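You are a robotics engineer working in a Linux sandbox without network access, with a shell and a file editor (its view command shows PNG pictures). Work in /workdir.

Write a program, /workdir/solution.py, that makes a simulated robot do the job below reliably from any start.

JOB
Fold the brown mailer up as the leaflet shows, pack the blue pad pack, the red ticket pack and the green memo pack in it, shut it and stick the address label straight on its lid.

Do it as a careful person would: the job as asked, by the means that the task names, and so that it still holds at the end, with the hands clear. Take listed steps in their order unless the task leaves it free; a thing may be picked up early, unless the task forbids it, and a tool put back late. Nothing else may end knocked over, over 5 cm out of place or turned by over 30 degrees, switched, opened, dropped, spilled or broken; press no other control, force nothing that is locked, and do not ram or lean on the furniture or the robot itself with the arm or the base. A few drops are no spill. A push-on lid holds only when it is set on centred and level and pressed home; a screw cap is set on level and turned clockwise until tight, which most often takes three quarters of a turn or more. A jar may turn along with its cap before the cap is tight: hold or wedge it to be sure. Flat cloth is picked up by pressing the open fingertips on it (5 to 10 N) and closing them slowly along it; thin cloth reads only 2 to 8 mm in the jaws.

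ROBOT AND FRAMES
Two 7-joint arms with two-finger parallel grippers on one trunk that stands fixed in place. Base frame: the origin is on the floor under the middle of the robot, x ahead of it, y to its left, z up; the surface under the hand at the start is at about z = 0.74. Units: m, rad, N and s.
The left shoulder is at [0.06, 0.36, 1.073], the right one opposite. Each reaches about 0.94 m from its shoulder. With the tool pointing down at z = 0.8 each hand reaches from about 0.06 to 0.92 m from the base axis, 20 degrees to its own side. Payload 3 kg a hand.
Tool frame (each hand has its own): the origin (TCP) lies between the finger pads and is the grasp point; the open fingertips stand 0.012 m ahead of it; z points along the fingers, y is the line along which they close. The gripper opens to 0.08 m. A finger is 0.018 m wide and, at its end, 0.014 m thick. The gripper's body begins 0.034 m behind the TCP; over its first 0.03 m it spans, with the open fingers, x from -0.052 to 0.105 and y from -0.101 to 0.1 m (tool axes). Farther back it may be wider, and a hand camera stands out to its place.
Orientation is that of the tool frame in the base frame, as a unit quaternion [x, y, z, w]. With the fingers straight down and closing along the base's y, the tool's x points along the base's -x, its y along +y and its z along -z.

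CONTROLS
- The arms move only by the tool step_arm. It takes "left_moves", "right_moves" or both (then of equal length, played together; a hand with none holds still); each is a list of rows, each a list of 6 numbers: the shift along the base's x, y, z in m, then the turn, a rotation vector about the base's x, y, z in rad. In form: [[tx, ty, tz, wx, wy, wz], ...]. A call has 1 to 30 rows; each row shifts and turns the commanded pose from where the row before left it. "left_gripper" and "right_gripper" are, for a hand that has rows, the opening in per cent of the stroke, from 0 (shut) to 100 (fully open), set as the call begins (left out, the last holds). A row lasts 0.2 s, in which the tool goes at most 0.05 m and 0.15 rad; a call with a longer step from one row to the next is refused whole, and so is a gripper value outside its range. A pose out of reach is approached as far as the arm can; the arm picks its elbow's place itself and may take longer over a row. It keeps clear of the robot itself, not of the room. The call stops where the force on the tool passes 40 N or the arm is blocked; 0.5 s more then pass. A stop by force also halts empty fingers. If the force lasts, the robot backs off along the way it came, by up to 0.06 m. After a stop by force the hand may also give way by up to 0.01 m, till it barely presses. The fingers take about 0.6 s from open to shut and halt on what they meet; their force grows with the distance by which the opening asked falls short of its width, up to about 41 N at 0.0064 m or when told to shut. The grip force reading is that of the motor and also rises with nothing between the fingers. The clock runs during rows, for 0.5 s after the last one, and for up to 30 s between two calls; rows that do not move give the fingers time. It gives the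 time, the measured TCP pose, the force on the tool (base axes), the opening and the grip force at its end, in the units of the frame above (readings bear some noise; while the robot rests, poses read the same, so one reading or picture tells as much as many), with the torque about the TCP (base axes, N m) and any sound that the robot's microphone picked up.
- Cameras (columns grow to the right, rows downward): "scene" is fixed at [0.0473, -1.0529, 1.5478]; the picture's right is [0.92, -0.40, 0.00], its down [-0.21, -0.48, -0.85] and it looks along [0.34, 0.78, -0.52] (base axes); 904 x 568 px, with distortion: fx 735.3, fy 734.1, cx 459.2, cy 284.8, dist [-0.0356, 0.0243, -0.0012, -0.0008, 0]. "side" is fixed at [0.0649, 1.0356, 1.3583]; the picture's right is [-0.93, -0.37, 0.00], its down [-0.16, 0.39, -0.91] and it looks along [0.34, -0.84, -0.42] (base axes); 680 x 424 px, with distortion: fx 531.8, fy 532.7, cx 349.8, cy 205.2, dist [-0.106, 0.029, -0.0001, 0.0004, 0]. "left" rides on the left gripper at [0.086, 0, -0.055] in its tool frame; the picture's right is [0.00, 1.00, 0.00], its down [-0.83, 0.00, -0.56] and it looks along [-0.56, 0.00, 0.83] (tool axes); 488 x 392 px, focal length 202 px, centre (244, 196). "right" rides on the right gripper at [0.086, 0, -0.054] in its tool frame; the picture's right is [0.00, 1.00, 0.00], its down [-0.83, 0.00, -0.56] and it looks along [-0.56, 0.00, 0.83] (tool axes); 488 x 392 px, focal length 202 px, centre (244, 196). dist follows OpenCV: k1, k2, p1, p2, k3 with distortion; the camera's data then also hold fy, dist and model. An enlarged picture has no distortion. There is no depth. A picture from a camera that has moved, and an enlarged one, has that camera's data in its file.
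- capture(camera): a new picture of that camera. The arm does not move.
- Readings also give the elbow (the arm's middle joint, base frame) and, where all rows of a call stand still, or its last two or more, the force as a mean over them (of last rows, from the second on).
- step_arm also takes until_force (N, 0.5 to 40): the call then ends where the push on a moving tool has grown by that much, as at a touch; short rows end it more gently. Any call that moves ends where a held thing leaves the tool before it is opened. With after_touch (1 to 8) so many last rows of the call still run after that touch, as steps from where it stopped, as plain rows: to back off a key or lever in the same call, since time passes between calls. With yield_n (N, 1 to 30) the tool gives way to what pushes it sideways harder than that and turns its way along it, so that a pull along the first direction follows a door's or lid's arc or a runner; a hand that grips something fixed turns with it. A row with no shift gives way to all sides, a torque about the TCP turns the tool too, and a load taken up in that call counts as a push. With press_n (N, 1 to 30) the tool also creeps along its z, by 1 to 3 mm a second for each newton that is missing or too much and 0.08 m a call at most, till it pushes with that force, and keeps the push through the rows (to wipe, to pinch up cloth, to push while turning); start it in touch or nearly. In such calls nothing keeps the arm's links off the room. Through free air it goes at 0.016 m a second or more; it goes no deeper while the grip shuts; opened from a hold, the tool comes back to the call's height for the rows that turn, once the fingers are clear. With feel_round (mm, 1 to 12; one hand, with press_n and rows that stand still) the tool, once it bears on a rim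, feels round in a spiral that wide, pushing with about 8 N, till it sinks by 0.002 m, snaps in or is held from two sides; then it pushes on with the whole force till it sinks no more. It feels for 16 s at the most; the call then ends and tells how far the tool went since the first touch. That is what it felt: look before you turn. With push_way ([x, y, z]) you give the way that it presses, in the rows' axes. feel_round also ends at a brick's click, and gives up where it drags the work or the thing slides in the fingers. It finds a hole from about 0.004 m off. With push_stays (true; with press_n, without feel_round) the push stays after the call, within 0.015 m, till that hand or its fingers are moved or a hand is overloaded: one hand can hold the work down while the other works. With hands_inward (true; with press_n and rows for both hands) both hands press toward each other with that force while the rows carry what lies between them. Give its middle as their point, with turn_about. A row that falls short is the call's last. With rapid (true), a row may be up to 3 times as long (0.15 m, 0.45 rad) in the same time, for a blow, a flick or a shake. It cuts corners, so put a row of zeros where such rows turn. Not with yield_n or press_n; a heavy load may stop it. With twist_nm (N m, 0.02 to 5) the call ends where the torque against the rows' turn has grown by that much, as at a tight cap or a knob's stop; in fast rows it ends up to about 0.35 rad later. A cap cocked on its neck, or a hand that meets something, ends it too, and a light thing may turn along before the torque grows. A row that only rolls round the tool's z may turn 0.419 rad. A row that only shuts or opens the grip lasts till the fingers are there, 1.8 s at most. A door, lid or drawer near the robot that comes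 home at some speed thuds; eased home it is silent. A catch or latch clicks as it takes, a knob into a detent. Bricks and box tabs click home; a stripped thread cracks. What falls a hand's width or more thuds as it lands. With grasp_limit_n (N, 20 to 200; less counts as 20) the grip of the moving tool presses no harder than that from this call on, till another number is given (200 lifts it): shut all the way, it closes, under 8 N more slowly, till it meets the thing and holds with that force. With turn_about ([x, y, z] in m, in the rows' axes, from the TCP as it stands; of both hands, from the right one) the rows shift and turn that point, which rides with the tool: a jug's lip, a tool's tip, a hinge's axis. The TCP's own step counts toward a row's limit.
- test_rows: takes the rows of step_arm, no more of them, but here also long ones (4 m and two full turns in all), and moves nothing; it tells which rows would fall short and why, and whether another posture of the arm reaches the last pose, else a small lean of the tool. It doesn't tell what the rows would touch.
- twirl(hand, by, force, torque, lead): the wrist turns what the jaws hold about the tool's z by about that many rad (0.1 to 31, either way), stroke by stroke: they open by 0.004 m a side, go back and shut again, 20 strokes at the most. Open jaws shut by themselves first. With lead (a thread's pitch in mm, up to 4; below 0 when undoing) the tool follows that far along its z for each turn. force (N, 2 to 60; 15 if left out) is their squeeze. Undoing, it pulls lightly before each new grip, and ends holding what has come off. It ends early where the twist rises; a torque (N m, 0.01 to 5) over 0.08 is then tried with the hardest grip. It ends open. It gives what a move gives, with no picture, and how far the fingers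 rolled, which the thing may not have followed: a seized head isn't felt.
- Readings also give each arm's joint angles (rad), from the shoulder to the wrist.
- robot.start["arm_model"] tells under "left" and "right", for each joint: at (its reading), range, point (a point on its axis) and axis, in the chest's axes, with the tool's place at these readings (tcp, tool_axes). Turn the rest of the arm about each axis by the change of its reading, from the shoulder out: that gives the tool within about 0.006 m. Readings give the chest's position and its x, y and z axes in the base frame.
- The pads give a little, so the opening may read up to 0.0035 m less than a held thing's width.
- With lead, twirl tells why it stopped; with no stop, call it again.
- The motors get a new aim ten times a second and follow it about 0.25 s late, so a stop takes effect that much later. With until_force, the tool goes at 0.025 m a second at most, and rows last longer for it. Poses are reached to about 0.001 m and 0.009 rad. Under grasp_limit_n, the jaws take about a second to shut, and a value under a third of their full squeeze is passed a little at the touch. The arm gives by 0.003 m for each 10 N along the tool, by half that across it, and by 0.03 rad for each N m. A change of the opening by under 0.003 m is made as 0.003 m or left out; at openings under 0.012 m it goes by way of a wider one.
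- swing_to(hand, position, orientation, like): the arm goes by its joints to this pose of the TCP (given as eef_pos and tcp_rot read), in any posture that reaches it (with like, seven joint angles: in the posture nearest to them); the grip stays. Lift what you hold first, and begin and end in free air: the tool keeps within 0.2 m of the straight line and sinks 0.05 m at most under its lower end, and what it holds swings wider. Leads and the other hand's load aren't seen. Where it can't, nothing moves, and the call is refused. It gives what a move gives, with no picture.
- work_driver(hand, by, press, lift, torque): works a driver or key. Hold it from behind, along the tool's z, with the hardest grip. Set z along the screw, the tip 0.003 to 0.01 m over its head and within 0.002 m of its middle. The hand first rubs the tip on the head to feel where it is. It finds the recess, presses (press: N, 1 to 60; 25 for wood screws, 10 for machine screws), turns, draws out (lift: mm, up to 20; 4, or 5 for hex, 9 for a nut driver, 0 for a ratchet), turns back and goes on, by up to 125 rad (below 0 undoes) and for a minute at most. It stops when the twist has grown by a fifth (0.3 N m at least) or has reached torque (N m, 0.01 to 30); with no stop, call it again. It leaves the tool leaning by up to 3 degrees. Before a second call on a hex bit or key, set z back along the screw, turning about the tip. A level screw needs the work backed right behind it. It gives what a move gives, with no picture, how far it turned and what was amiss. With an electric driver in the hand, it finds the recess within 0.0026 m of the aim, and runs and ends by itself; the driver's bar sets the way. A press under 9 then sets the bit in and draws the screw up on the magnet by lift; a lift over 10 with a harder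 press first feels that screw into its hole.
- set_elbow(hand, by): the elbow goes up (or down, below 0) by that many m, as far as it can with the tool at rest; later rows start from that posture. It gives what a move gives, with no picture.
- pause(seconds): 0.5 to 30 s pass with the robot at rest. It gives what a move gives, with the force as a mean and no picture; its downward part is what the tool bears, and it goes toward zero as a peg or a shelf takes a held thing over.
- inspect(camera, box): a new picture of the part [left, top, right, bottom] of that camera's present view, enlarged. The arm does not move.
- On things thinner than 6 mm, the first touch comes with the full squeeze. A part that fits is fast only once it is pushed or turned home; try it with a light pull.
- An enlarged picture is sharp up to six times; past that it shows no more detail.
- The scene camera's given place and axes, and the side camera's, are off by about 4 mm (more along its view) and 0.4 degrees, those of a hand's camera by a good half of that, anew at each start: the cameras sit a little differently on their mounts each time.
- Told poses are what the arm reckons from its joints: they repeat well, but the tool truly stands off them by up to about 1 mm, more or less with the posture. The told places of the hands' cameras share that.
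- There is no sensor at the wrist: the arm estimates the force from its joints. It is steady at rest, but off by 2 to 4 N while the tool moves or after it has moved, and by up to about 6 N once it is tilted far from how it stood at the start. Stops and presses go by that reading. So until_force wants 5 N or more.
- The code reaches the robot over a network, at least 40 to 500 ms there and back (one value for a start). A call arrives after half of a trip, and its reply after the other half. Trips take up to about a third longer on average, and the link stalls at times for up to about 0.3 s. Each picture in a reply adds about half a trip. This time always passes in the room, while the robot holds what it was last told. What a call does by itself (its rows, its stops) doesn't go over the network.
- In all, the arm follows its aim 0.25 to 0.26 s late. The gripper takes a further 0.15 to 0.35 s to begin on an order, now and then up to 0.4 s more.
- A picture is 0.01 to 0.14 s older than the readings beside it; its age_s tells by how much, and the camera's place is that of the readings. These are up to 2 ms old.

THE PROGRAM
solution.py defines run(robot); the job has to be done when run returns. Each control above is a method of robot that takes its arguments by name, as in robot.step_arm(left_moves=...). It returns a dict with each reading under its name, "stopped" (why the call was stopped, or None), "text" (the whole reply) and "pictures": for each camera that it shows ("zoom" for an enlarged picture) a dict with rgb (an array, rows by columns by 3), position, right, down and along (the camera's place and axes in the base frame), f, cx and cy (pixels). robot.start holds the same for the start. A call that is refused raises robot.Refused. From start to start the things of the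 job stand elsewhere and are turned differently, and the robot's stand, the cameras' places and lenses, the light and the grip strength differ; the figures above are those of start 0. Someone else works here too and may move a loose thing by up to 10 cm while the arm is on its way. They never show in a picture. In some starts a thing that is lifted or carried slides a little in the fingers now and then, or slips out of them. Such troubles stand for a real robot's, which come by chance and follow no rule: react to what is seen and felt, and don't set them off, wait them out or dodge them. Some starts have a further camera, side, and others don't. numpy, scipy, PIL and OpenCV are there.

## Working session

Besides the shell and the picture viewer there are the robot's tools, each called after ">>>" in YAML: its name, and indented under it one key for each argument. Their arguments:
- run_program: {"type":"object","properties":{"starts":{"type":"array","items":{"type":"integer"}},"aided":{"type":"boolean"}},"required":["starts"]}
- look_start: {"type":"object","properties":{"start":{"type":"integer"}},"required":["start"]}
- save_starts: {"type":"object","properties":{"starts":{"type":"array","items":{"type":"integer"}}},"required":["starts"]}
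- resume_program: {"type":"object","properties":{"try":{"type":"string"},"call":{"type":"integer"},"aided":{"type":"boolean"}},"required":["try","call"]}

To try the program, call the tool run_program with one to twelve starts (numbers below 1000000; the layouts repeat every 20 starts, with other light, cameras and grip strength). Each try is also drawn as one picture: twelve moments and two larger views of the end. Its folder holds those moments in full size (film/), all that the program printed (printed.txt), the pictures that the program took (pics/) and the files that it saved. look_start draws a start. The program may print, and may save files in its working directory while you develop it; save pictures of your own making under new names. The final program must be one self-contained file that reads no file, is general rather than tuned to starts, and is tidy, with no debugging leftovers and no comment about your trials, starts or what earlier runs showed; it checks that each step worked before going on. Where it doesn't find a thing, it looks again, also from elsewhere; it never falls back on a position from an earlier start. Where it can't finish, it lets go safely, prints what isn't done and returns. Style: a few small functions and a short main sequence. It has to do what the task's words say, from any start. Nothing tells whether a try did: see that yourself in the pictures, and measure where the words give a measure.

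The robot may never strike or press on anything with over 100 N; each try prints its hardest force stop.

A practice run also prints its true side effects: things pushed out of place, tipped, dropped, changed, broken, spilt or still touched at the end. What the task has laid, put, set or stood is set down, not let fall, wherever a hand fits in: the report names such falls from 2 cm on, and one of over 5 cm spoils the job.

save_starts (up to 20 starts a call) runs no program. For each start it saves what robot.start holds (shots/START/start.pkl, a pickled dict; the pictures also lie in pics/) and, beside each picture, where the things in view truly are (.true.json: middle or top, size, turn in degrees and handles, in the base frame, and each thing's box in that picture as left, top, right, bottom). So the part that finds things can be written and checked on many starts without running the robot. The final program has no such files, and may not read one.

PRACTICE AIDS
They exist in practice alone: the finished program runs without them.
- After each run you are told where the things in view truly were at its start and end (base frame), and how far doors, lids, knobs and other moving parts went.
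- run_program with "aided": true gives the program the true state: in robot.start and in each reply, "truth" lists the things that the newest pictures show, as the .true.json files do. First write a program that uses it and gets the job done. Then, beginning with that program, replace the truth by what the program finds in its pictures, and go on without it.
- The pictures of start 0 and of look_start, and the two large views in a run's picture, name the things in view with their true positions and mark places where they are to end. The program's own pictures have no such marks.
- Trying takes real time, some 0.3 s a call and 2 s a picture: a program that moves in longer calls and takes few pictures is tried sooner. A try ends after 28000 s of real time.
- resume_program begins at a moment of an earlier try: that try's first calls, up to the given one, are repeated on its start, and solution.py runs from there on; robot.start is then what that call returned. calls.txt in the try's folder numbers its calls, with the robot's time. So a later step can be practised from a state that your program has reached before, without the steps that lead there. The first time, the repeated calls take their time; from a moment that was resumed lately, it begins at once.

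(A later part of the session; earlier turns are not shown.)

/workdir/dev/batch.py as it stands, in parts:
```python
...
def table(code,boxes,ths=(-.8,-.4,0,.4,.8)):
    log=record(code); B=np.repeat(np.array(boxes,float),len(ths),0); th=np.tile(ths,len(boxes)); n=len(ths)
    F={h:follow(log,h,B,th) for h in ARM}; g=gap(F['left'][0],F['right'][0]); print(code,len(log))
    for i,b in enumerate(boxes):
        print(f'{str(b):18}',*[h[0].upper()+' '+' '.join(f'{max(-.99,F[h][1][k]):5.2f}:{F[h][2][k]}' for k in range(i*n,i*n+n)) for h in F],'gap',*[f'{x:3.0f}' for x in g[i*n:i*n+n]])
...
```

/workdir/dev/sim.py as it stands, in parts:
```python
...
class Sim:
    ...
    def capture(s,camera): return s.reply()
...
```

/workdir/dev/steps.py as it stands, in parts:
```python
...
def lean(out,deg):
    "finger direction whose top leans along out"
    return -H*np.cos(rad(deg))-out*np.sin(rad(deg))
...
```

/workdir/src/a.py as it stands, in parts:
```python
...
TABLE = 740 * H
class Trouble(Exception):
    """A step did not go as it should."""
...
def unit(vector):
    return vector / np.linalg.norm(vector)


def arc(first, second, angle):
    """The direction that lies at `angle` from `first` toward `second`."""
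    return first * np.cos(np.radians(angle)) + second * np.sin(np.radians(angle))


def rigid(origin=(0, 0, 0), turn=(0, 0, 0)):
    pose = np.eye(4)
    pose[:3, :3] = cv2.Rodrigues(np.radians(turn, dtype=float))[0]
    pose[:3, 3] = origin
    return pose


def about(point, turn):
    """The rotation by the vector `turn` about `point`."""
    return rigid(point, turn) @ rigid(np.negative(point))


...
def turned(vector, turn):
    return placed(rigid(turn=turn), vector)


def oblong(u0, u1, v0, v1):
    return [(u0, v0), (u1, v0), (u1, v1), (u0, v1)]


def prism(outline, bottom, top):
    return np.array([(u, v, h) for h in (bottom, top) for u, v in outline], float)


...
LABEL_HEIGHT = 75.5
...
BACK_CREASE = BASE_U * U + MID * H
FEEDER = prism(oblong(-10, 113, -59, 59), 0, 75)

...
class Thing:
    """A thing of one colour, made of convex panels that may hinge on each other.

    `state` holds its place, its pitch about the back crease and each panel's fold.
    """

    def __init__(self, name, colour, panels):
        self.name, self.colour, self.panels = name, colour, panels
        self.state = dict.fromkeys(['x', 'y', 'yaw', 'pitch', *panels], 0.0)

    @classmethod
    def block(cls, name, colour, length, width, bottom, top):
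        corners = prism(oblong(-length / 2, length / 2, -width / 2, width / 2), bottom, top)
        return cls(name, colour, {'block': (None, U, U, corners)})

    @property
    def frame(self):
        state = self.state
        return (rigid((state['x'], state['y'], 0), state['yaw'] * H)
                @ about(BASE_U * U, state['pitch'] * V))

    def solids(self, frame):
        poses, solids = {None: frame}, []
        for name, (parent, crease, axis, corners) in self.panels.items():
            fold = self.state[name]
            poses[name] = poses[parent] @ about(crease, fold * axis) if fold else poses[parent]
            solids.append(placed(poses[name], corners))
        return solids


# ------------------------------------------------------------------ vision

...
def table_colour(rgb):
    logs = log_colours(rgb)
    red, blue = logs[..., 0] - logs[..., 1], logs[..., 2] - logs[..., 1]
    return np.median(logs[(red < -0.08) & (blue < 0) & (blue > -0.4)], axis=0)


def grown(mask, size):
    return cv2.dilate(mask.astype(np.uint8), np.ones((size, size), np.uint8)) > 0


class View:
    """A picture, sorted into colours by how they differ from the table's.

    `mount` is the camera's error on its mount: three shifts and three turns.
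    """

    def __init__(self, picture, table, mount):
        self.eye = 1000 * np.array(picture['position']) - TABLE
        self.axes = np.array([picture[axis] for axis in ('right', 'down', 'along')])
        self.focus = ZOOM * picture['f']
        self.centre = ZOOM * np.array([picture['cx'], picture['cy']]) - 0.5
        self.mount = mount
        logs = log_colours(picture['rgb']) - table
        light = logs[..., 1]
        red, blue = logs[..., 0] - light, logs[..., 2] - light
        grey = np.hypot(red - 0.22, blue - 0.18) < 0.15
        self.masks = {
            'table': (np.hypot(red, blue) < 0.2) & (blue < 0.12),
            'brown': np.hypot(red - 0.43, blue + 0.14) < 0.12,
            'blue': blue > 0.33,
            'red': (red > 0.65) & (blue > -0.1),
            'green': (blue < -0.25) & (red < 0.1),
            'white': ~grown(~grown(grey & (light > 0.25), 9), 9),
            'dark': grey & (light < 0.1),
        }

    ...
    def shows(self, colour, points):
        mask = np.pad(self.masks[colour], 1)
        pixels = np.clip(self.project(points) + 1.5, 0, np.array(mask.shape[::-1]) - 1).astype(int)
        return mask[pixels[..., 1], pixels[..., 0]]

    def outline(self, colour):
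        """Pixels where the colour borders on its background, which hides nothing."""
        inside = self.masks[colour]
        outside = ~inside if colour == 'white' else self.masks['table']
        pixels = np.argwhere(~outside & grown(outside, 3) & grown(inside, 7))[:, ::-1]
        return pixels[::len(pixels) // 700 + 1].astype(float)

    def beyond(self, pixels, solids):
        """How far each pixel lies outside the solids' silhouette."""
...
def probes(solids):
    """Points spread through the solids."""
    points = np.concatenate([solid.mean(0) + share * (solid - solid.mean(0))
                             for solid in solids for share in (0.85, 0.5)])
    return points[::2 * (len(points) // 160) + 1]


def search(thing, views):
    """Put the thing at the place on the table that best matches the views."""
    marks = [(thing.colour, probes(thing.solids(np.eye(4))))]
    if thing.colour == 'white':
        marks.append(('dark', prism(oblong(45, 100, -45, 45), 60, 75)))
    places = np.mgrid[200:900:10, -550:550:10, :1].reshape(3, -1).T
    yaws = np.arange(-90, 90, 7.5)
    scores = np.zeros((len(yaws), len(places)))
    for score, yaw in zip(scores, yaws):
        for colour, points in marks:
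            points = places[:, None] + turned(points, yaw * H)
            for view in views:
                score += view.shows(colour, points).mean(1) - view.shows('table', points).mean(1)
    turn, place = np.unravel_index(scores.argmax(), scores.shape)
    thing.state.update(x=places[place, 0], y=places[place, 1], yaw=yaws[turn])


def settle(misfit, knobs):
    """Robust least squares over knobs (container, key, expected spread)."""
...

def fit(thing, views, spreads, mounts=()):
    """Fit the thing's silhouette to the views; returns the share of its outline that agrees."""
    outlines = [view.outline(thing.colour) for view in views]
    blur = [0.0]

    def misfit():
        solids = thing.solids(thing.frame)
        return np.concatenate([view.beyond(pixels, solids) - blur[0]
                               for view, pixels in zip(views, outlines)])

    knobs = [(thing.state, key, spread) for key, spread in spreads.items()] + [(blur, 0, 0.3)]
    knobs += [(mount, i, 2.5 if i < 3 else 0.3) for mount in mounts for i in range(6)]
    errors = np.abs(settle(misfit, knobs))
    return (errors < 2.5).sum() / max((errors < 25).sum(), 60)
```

View /workdir/pics/a.png

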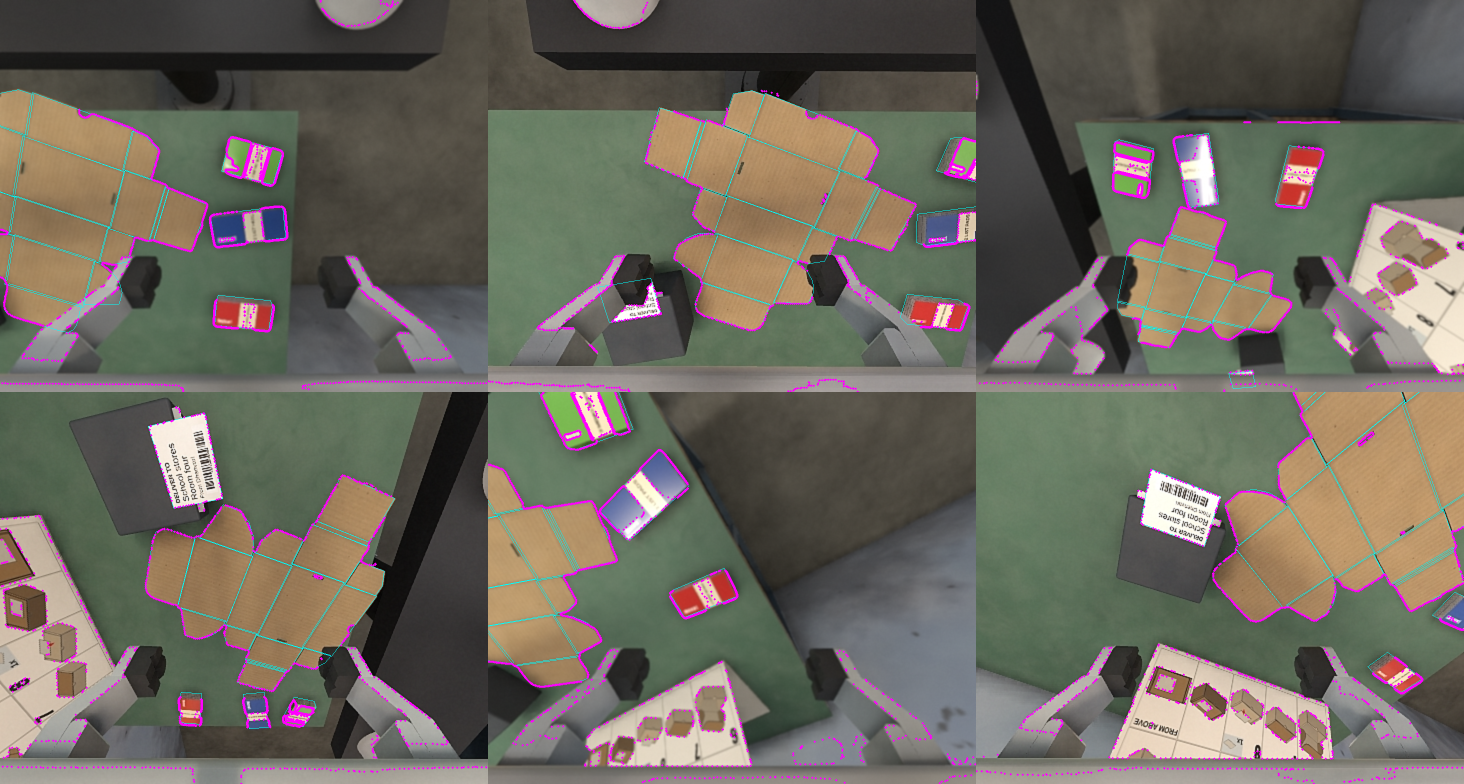

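```bash
cd /workdir
python - <<'E'
s=open('/workdir/src/a.py').read()
s=s.replace('''def oblong(''','''def lean(toward, angle):
    """The direction of fingers that point down while the hand leans `toward` by `angle`."""
    return -arc(H, toward, angle)


def tool(point, z, x, at=(0, 0, 12)):
    """The tool pose with axes z and x that has the tool's point `at` on `point`."""
    x = unit(x - z * (x @ z))
    pose = rigid(point)
    pose[:3, :3] = np.c_[x, np.cross(z, x), z]
    return pose @ rigid(np.negative(at))


def twist(start, end):
    """The shift and the turn that lead from one pose to another."""
    turn = Rotation.from_matrix(end[:3, :3] @ start[:3, :3].T).as_rotvec(degrees=True)
    return end[:3, 3] - start[:3, 3], turn


def moved(pose, shift=(0, 0, 0), turn=(0, 0, 0)):
    return rigid(shift) @ about(pose[:3, 3], turn) @ pose


def steps_between(start, end, step, turn_step):
    shift, turn = twist(start, end)
    count = int(max(np.linalg.norm(shift) / step, np.linalg.norm(turn) / turn_step)) + 1
    return count, shift / count, turn / count


def traced(path):
    """Closely spaced poses along a path."""
    poses = []
    for start, end in zip(path, path[1:]):
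        count, shift, turn = steps_between(start, end, 15, 3)
        poses += [moved(start, k * shift, k * turn) for k in range(1, count + 1)]
    return poses


def oblong(''',1)
s=s.replace("['x', 'y', 'yaw', 'pitch', *panels]","['x', 'y', 'z', 'yaw', 'pitch', *panels]")
s=s.replace("rigid((state['x'], state['y'], 0), state","rigid((state['x'], state['y'], state['z']), state")
s=s.replace('''    @classmethod
    def block(cls, name, colour, length, width, bottom, top):
        corners = prism(oblong(-length / 2, length / 2, -width / 2, width / 2), bottom, top)
        return cls(name, colour, {'block': (None, U, U, corners)})

''','')
s=s.replace('''    def solids(self, frame):''','''    def tool(self, *where):
        return self.frame @ tool(*where)

    def solids(self, frame):''')
s=s.replace('''# ------------------------------------------------------------------ vision''','''class Slab(Thing):
    def __init__(self, name, colour, length, width, height):
        corners = prism(oblong(-length / 2, length / 2, -width / 2, width / 2), 0, height)
        super().__init__(name, colour, {'slab': (None, U, U, corners)})
        self.width = width


# ------------------------------------------------------------------ vision''')
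s=s.replace("FEEDER = prism(oblong(-10, 113, -59, 59), 0, 75)","FEEDER = prism(oblong(-30, 113, -59, 59), -LABEL_HEIGHT, 0)")
s=s.replace('''class View:''','''def shrunk(mask, size):
    return ~grown(~mask, size)


class View:''')
s=s.replace("'table': (np.hypot(red, blue) < 0.2) & (blue < 0.12),","'table': grown(shrunk((np.hypot(red, blue) < 0.2) & (blue < 0.12), 5), 5),")
s=s.replace("~grown(~grown(grey & (light > 0.25), 9), 9)","shrunk(grown(grey & (light > 0.25), 9), 9)")
s=s.replace('''        inside = self.masks[colour]
        outside = ~inside if colour == 'white' else self.masks['table']
        pixels = np.argwhere(~outside & grown(outside, 3) & grown(inside, 7))[:, ::-1]
''','''        inside = self.masks[colour]
        outside = ~inside if colour == 'white' else self.masks['table']
        near = grown(inside, 7 if colour in ('brown', 'white') else 25)
        pixels = np.argwhere(~outside & grown(outside, 3) & near)[:, ::-1]
''')
s=s.replace('''def search(thing, views):
    """Put the thing at the place on the table that best matches the views."""''','''def search(thing, views, places):
    """Put the thing at the one of the places that best matches the views."""''')
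s=s.replace("prism(oblong(45, 100, -45, 45), 60, 75)","prism(oblong(45, 100, -45, 45), -15, 0)")
s=s.replace("    places = np.mgrid[200:900:10, -550:550:10, :1].reshape(3, -1).T\n","")
s=s.replace("turned(points, yaw * H)","turned(points, yaw * H) + thing.state['z'] * H")
s=s.replace("len(points) // 160","len(points) // 120")
a=s.index('def fit(')
s=s[:a]+'''def fit(thing, views, spreads, fresh=(), mounts=()):
    """Fit the thing's silhouette to the views; returns the share of its outline that agrees.

    The `fresh` folds may lie anywhere; where the views can't tell, they stay as expected.
    """
    outlines = [view.outline(thing.colour) for view in views]
    blur = [0.0]

    def misfit():
        solids = thing.solids(thing.frame)
        return np.concatenate([view.beyond(pixels, solids) - blur[0]
                               for view, pixels in zip(views, outlines)])

    def cost(fold, angle, expected):
        thing.state[fold] = angle
        return np.minimum(np.abs(misfit()) / 10, 1).sum() + abs(angle - expected) / 8

    for fold in fresh:
        expected = thing.state[fold]
        thing.state[fold] = min(expected + np.arange(-100, 101, 10),
                                key=lambda angle: cost(fold, angle, expected))
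    knobs = [(thing.state, key, spread) for key, spread in spreads.items()] + [(blur, 0, 0.3)]
    knobs += [(mount, i, 2.5 if i < 3 else 0.3) for mount in mounts for i in range(6)]
    errors = np.abs(settle(misfit, knobs))
    return (errors < 3).sum() / max((errors < 25).sum(), 60)


def showing(thing, views):
    """How much of the thing shows its colour in the best view, less what shows bare table."""
    points = probes(thing.solids(thing.frame))
    return (max(view.shows(thing.colour, points).mean() for view in views)
            - max(view.shows('table', points).mean() for view in views))


# ------------------------------------------------------- room on the table

CELL = 5
GRID = np.moveaxis(np.mgrid[100:1100:CELL, -700:700:CELL, :1][..., 0], 0, -1)
TALL = 140


def cells(points):
    index = np.rint((points[..., :2] - GRID[0, 0, :2]) / CELL).astype(int)
    return np.clip(index[..., 0], 0, GRID.shape[0] - 1), np.clip(index[..., 1], 0, GRID.shape[1] - 1)


def footprint(solids):
    mask = np.zeros(GRID.shape[:2], np.uint8)
    for solid in solids:
        cv2.fillConvexPoly(mask, cv2.convexHull(np.column_stack(cells(solid)[::-1]).astype(np.int32)), 1)
    return mask > 0


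def distances_to(mask):
    """Each cell's distance from the mask, below zero within it."""
    outside, inside = (cv2.distanceTransform(part.astype(np.uint8), cv2.DIST_L2, 5) for part in (~mask, mask))
    return CELL * np.clip(outside - inside, -100, 100)


def bare_table(views):
    seen = np.any([view.shows('table', GRID) for view in views], axis=0)
    count, parts = cv2.connectedComponents(grown(shrunk(seen, 3), 3).astype(np.uint8))
    sizes = np.bincount(parts.ravel(), minlength=2)
    return (parts > 0) & (sizes[parts] > 300)


def thinned(balls):
    """One ball (x, y, z, radius) for each small cube of space."""
    return balls[np.unique(np.rint(balls / 12), axis=0, return_index=True)[1]]


def filled(solids):
    """Balls of no size all through the solids."""
    points = np.concatenate([(solid + share * (solid[:, None] - solid)).reshape(-1, 3)
                             for solid in solids for share in (0, 0.2, 0.4)])
    return thinned(np.c_[points, np.zeros(len(points))])


def lack(distances, balls, places, wanted):
    """For each place (x, y, yaw), how much is missing of the wanted distance from the balls."""
    spots = (places[:, :1] + 1j * places[:, 1:2]
             + (balls[:, 0] + 1j * balls[:, 1]) * np.exp(1j * np.radians(places[:, 2:])))
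    found = distances[cells(np.stack([spots.real, spots.imag], -1))] - balls[:, 3]
    return wanted - found.min(1, initial=wanted)
'''
open('/workdir/src/a.py','w').write(s)
E
cat > src/b.py <<'E'


# -------------------------------------------------------------------- arms

HAND_BALLS = np.array([(0, 0, -250, 46), (0, 0, -185, 47), (0, 0, -135, 42), (92, 0, -64, 20), (-32, 0, -63, 24)]
                      + [(0, y, z, 22) for y in (-84, -30, 30, 84) for z in (-85, -57)]
                      + [(0, y, 0, 13) for y in (-40, 0, 40)], float)
LINK_RADII = np.array([56, 45, 58, 70, 50])
RADII = np.r_[LINK_RADII, HAND_BALLS[:, 3]]


class Arm:
    """An arm's kinematics, worked out for many postures at once."""

    def __init__(self, model, chest, sign):
        self.sign = sign
        self.zero, self.limits = np.array(model['at']), np.array(model['range'])
        self.points = 1000 * (np.array(model['point']) + chest) - TABLE
        self.tcp = 1000 * (np.array(model['tcp']) + chest) - TABLE
        self.axes = np.array([unit(np.array(axis)) for axis in model['axis']])
        self.tool_axes = np.array(model['tool_axes']).T
        self.cross = np.array([np.cross(np.eye(3), axis) for axis in self.axes])

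    def forward(self, joints):
        angles = (joints - self.zero)[..., None, None]
        turns = np.eye(3) + np.sin(angles) * self.cross + (1 - np.cos(angles)) * (self.cross @ self.cross)
        turn, shift = np.tile(np.eye(3), (len(joints), 1, 1)), 0
        points, axes = np.empty((2, len(joints), 7, 3))
        for i in range(7):
            points[:, i], axes[:, i] = turn @ self.points[i] + shift, turn @ self.axes[i]
            turn = turn @ turns[:, i]
            shift = points[:, i] - turn @ self.points[i]
        return turn @ self.tcp + shift, turn @ self.tool_axes, points, axes

    def toward(self, joints, pose, shoulders=None):
        """A least-motion step toward the pose, as the arm takes it; also gives the Jacobians."""
        tcp, turn, points, axes = self.forward(joints)
        error = np.c_[pose[..., :3, 3] - tcp,
                      200 * Rotation.from_matrix(pose[..., :3, :3] @ turn.swapaxes(1, 2)).as_rotvec()]
        columns = np.concatenate([np.cross(axes, tcp[:, None] - points), 200 * axes], 2)
        jacobian = columns.swapaxes(1, 2)
        inverse = columns @ np.linalg.inv(jacobian @ columns + 10 * np.eye(6))
        change = (inverse @ error[..., None])[..., 0]
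        if shoulders is not None:
            change += (np.eye(7) - inverse @ jacobian)[..., 0] * (shoulders - joints[:, 0])[:, None]
        return joints + change * np.minimum(1, 0.3 / (np.abs(change).max(1, keepdims=True) + 1e-9)), jacobian

    def postures(self, joints, pose):
        """Postures that reach the pose, from one end of the shoulder's swing to the other."""
        x, y = (pose[:3, 3] - self.points[0])[:2]
        shoulders = self.axes[0, 2] * np.arctan2(y, x) + np.arange(-1.25, 1.26, 0.125)
        joints = np.tile(joints, (len(shoulders), 1))
        for k in range(63):
            joints = self.toward(joints, pose, shoulders if k < 60 else None)[0]
        return joints

    def balls(self, joints):
        """The middles of the balls that fill the forearm and the hand."""
        tcp, turn, points, axes = self.forward(joints)
        wrist, elbow, bulge = points[:, 4], points[:, 3], -self.sign * axes[:, 5]
        links = [wrist + 75 * bulge, 0.7 * wrist + 0.3 * elbow + 60 * bulge,
                 0.44 * wrist + 0.56 * elbow, elbow, wrist]
        return np.concatenate([np.stack(links, 1), tcp[:, None] + HAND_BALLS[:, :3] @ turn.swapaxes(1, 2)], 1)

    def margins(self, joints, poses, room):
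        """Each posture's least margins along the poses: to joint limits, to singularity, and of room."""
        least = np.full((3, len(joints)), 2.0)
        for pose in poses:
            joints, jacobian = self.toward(joints, pose)
            to_limits = np.minimum(joints - self.limits[:, 0], self.limits[:, 1] - joints).min(1)
            agility = np.linalg.svd(jacobian, compute_uv=False)[:, -1]
            least = np.minimum(least, [to_limits / 0.3, agility / 60, room(self.balls(joints))])
        return least


def upright(pose, share=1.0):
    """The pose turned by a share of the way to pointing straight down."""
    axis = np.cross(pose[:3, 2], -H)
    angle = np.degrees(np.arccos(np.clip(-pose[2, 2], -1, 1)))
    return moved(pose, turn=np.clip(share, 0, 1) * angle * axis / (np.linalg.norm(axis) + 1e-9))


class Hand:
    """One hand. `aim` is its commanded pose; during a rehearsal its moves only go into `path`."""

    def __init__(self, bench, name, sign):
        self.bench, self.name, self.sign, self.out = bench, name, sign, sign * V
        start = bench.robot.start
        self.arm = Arm(start['arm_model'][name], np.array(start['chest position']), sign)
        self.mount, self.table_colour = np.zeros(6), None
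        self.path, self.parked = None, False
        self.aim = self.measured()

    @property
    def other(self):
        return self.bench.right if self is self.bench.left else self.bench.left

    def reading(self, what):
        return np.array(self.bench.readings[f'{self.name}_{what}'])

    def measured(self):
        turn = Rotation.from_quat(self.reading('tcp_rot')).as_rotvec(degrees=True)
        return rigid(1000 * self.reading('eef_pos') - TABLE, turn)

    def holds(self, least, most):
        return self.path is not None or least < 1000 * self.reading('gripper_width') < most

    def view(self):
        picture = self.bench.robot.capture(camera=self.name)['pictures'][self.name]
        if self.table_colour is None:
            self.table_colour = table_colour(picture['rgb'])
        return View(picture, self.table_colour, self.mount)

    def rows(self, poses, step, turn_step):
        """Rows that lead through the poses, each with the index of the pose it heads for."""
        rows = []
        for i, (start, end) in enumerate(zip([self.aim, *poses], poses)):
            count, shift, turn = steps_between(start, end, step, turn_step)
            rows += [(i, [*shift / 1000, *np.radians(turn)])] * count
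        return rows

    def go(self, *poses, grip=None, step=30, turn=7, wait=1, **options):
        """Move through the poses, `step` and `turn` to a row; True if it ended at a touch."""
        poses, self.parked = poses or (self.aim,), False
        if self.path is not None:
            self.path += poses
            self.aim = poses[-1]
            return True
        rows = self.rows(poses, step, turn) + [(len(poses) - 1, [0] * 6)] * wait
        opening = {} if grip is None else {f'{self.name}_gripper': min(grip / 0.8, 100)}
        for first in range(0, len(rows), 30):
            batch = rows[first:first + 30]
            reply = self.bench.call('step_arm', **{f'{self.name}_moves': [row for _, row in batch]},
                                    **(opening if first == 0 else {}), **options)
            if reply['stopped'] or 'out of reach' in reply['text']:
                self.aim, why = self.measured(), reply['stopped'] or 'out of reach'
                if 'as much as was asked' in why:
                    return True
                if 'left the tool' not in why:
                    raise Trouble(f'{self.name} hand: {why}')
                nearest = min(range(batch[0][0], batch[-1][0] + 1),
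                              key=lambda i: np.linalg.norm(poses[i][:3, 3] - self.aim[:3, 3]))
                return self.go(*poses[nearest:], step=step, turn=turn, wait=wait, **options)
        self.aim = poses[-1]
        return False

    def reckon(self):
        """Take the measured pose for the commanded one; only right in free air."""
        if self.path is None:
            self.aim = self.measured()

    def grip(self, opening, **options):
        self.go(grip=opening, wait=5, **options)

    def rise(self, height, step=10):
        self.go(rigid(height * H) @ self.aim, step=step)
        self.reckon()

    def touch(self, pose, above=7, force=6):
        """Come down on something that is expected at the pose."""
        self.go(rigid(above * H) @ pose, step=10)
        if not self.go(rigid(-9 * H) @ pose, step=2, wait=0, until_force=force):
            raise Trouble(f'{self.name} hand: nothing under the fingers')

    def press(self, force):
        self.go(wait=8, press_n=force, push_way=[0, 0, -1], push_stays=True)

    def heading(self, pose):
        """How far the tool's x is turned outward from the robot, on the side the wrist can turn."""
        x = upright(pose)[:3, 0]
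        return (np.degrees(np.arctan2(x @ self.out, -x[0])) + 125) % 360 - 125

    def travel(self, pose, grip=None, height=200):
        """Go up, over and down to the pose."""
        height = max(height, pose[2, 3])
        start, end = (upright(moved(p, max(height - p[2, 3], 0) * H), (height - p[2, 3]) / 200)
                      for p in (self.aim, pose))
        way = [start, end, pose]
        if abs(self.heading(start) - self.heading(end)) > 120:
            heading = (self.heading(start) + self.heading(end)) / 2
            way.insert(1, tool((start + end)[:3, 3] / 2, -H, arc(-U, self.out, heading), (0, 0, 0)))
        self.go(*way, grip=grip, step=45, turn=8)
        self.reckon()

    def park(self):
        """Stand off beside the mailer, with the camera on it."""
        place = self.bench.mailer.state
        point = (np.clip(place['x'] + 15, 430, 560), place['y'] + 290 * self.sign, 260)
        self.travel(tool(point, lean(self.out, 12), self.out), grip=80)
        self.parked = True

    def look_down(self):
        place = self.bench.mailer.state
        self.travel(tool((place['x'] - 50, place['y'] + 190 * self.sign, 270), lean(U, 24), -U), height=290)

    def take_posture(self, path, holding=False):
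        """Swing, in place, to the posture that has most margin along the path.

        A hand that is to hold keeps its arm outward; one that is to work keeps clear of the other arm.
        """
        other = self.other.arm.balls(self.other.reading('joint angles')[None])[0]
        links = len(LINK_RADII)

        def room(balls):
            if holding:
                outward = self.sign * (balls[:, :links, 1] - path[-1][1, 3]) + 60
                return (outward - LINK_RADII).min(1) / 120
            gaps = np.linalg.norm(balls[:, :, None] - other, axis=3) - RADII[:, None] - RADII
            return (np.minimum(gaps[:, :links].min((1, 2)), gaps[:, :, :links].min((1, 2))) - 10) / 60

        present = self.reading('joint angles')
        postures = np.r_[self.arm.postures(present, self.aim), [present]]
        margins = self.arm.margins(postures, traced(path), room)
        scores = np.minimum(margins.min(0), 1) + 0.05 * margins.mean(0)
        sure = np.min([scores[:-3], scores[1:-2], scores[2:-1]], axis=0)
        nearest, enough = np.abs(postures[1:-2] - present).max(1).argmin(), min(sure.max(), 1)
        if scores[-1] < enough - 0.05 or sure[nearest] < enough - 0.15:
            self.bench.call('swing_to', hand=self.name, like=list(postures[sure.argmax() + 1]),
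                            position=list((self.aim[:3, 3] + TABLE) / 1000),
                            orientation=list(Rotation.from_matrix(self.aim[:3, :3]).as_quat()))
            self.reckon()
        return margins[:, sure.argmax() + 1]
E
```

```text
(no output)
```

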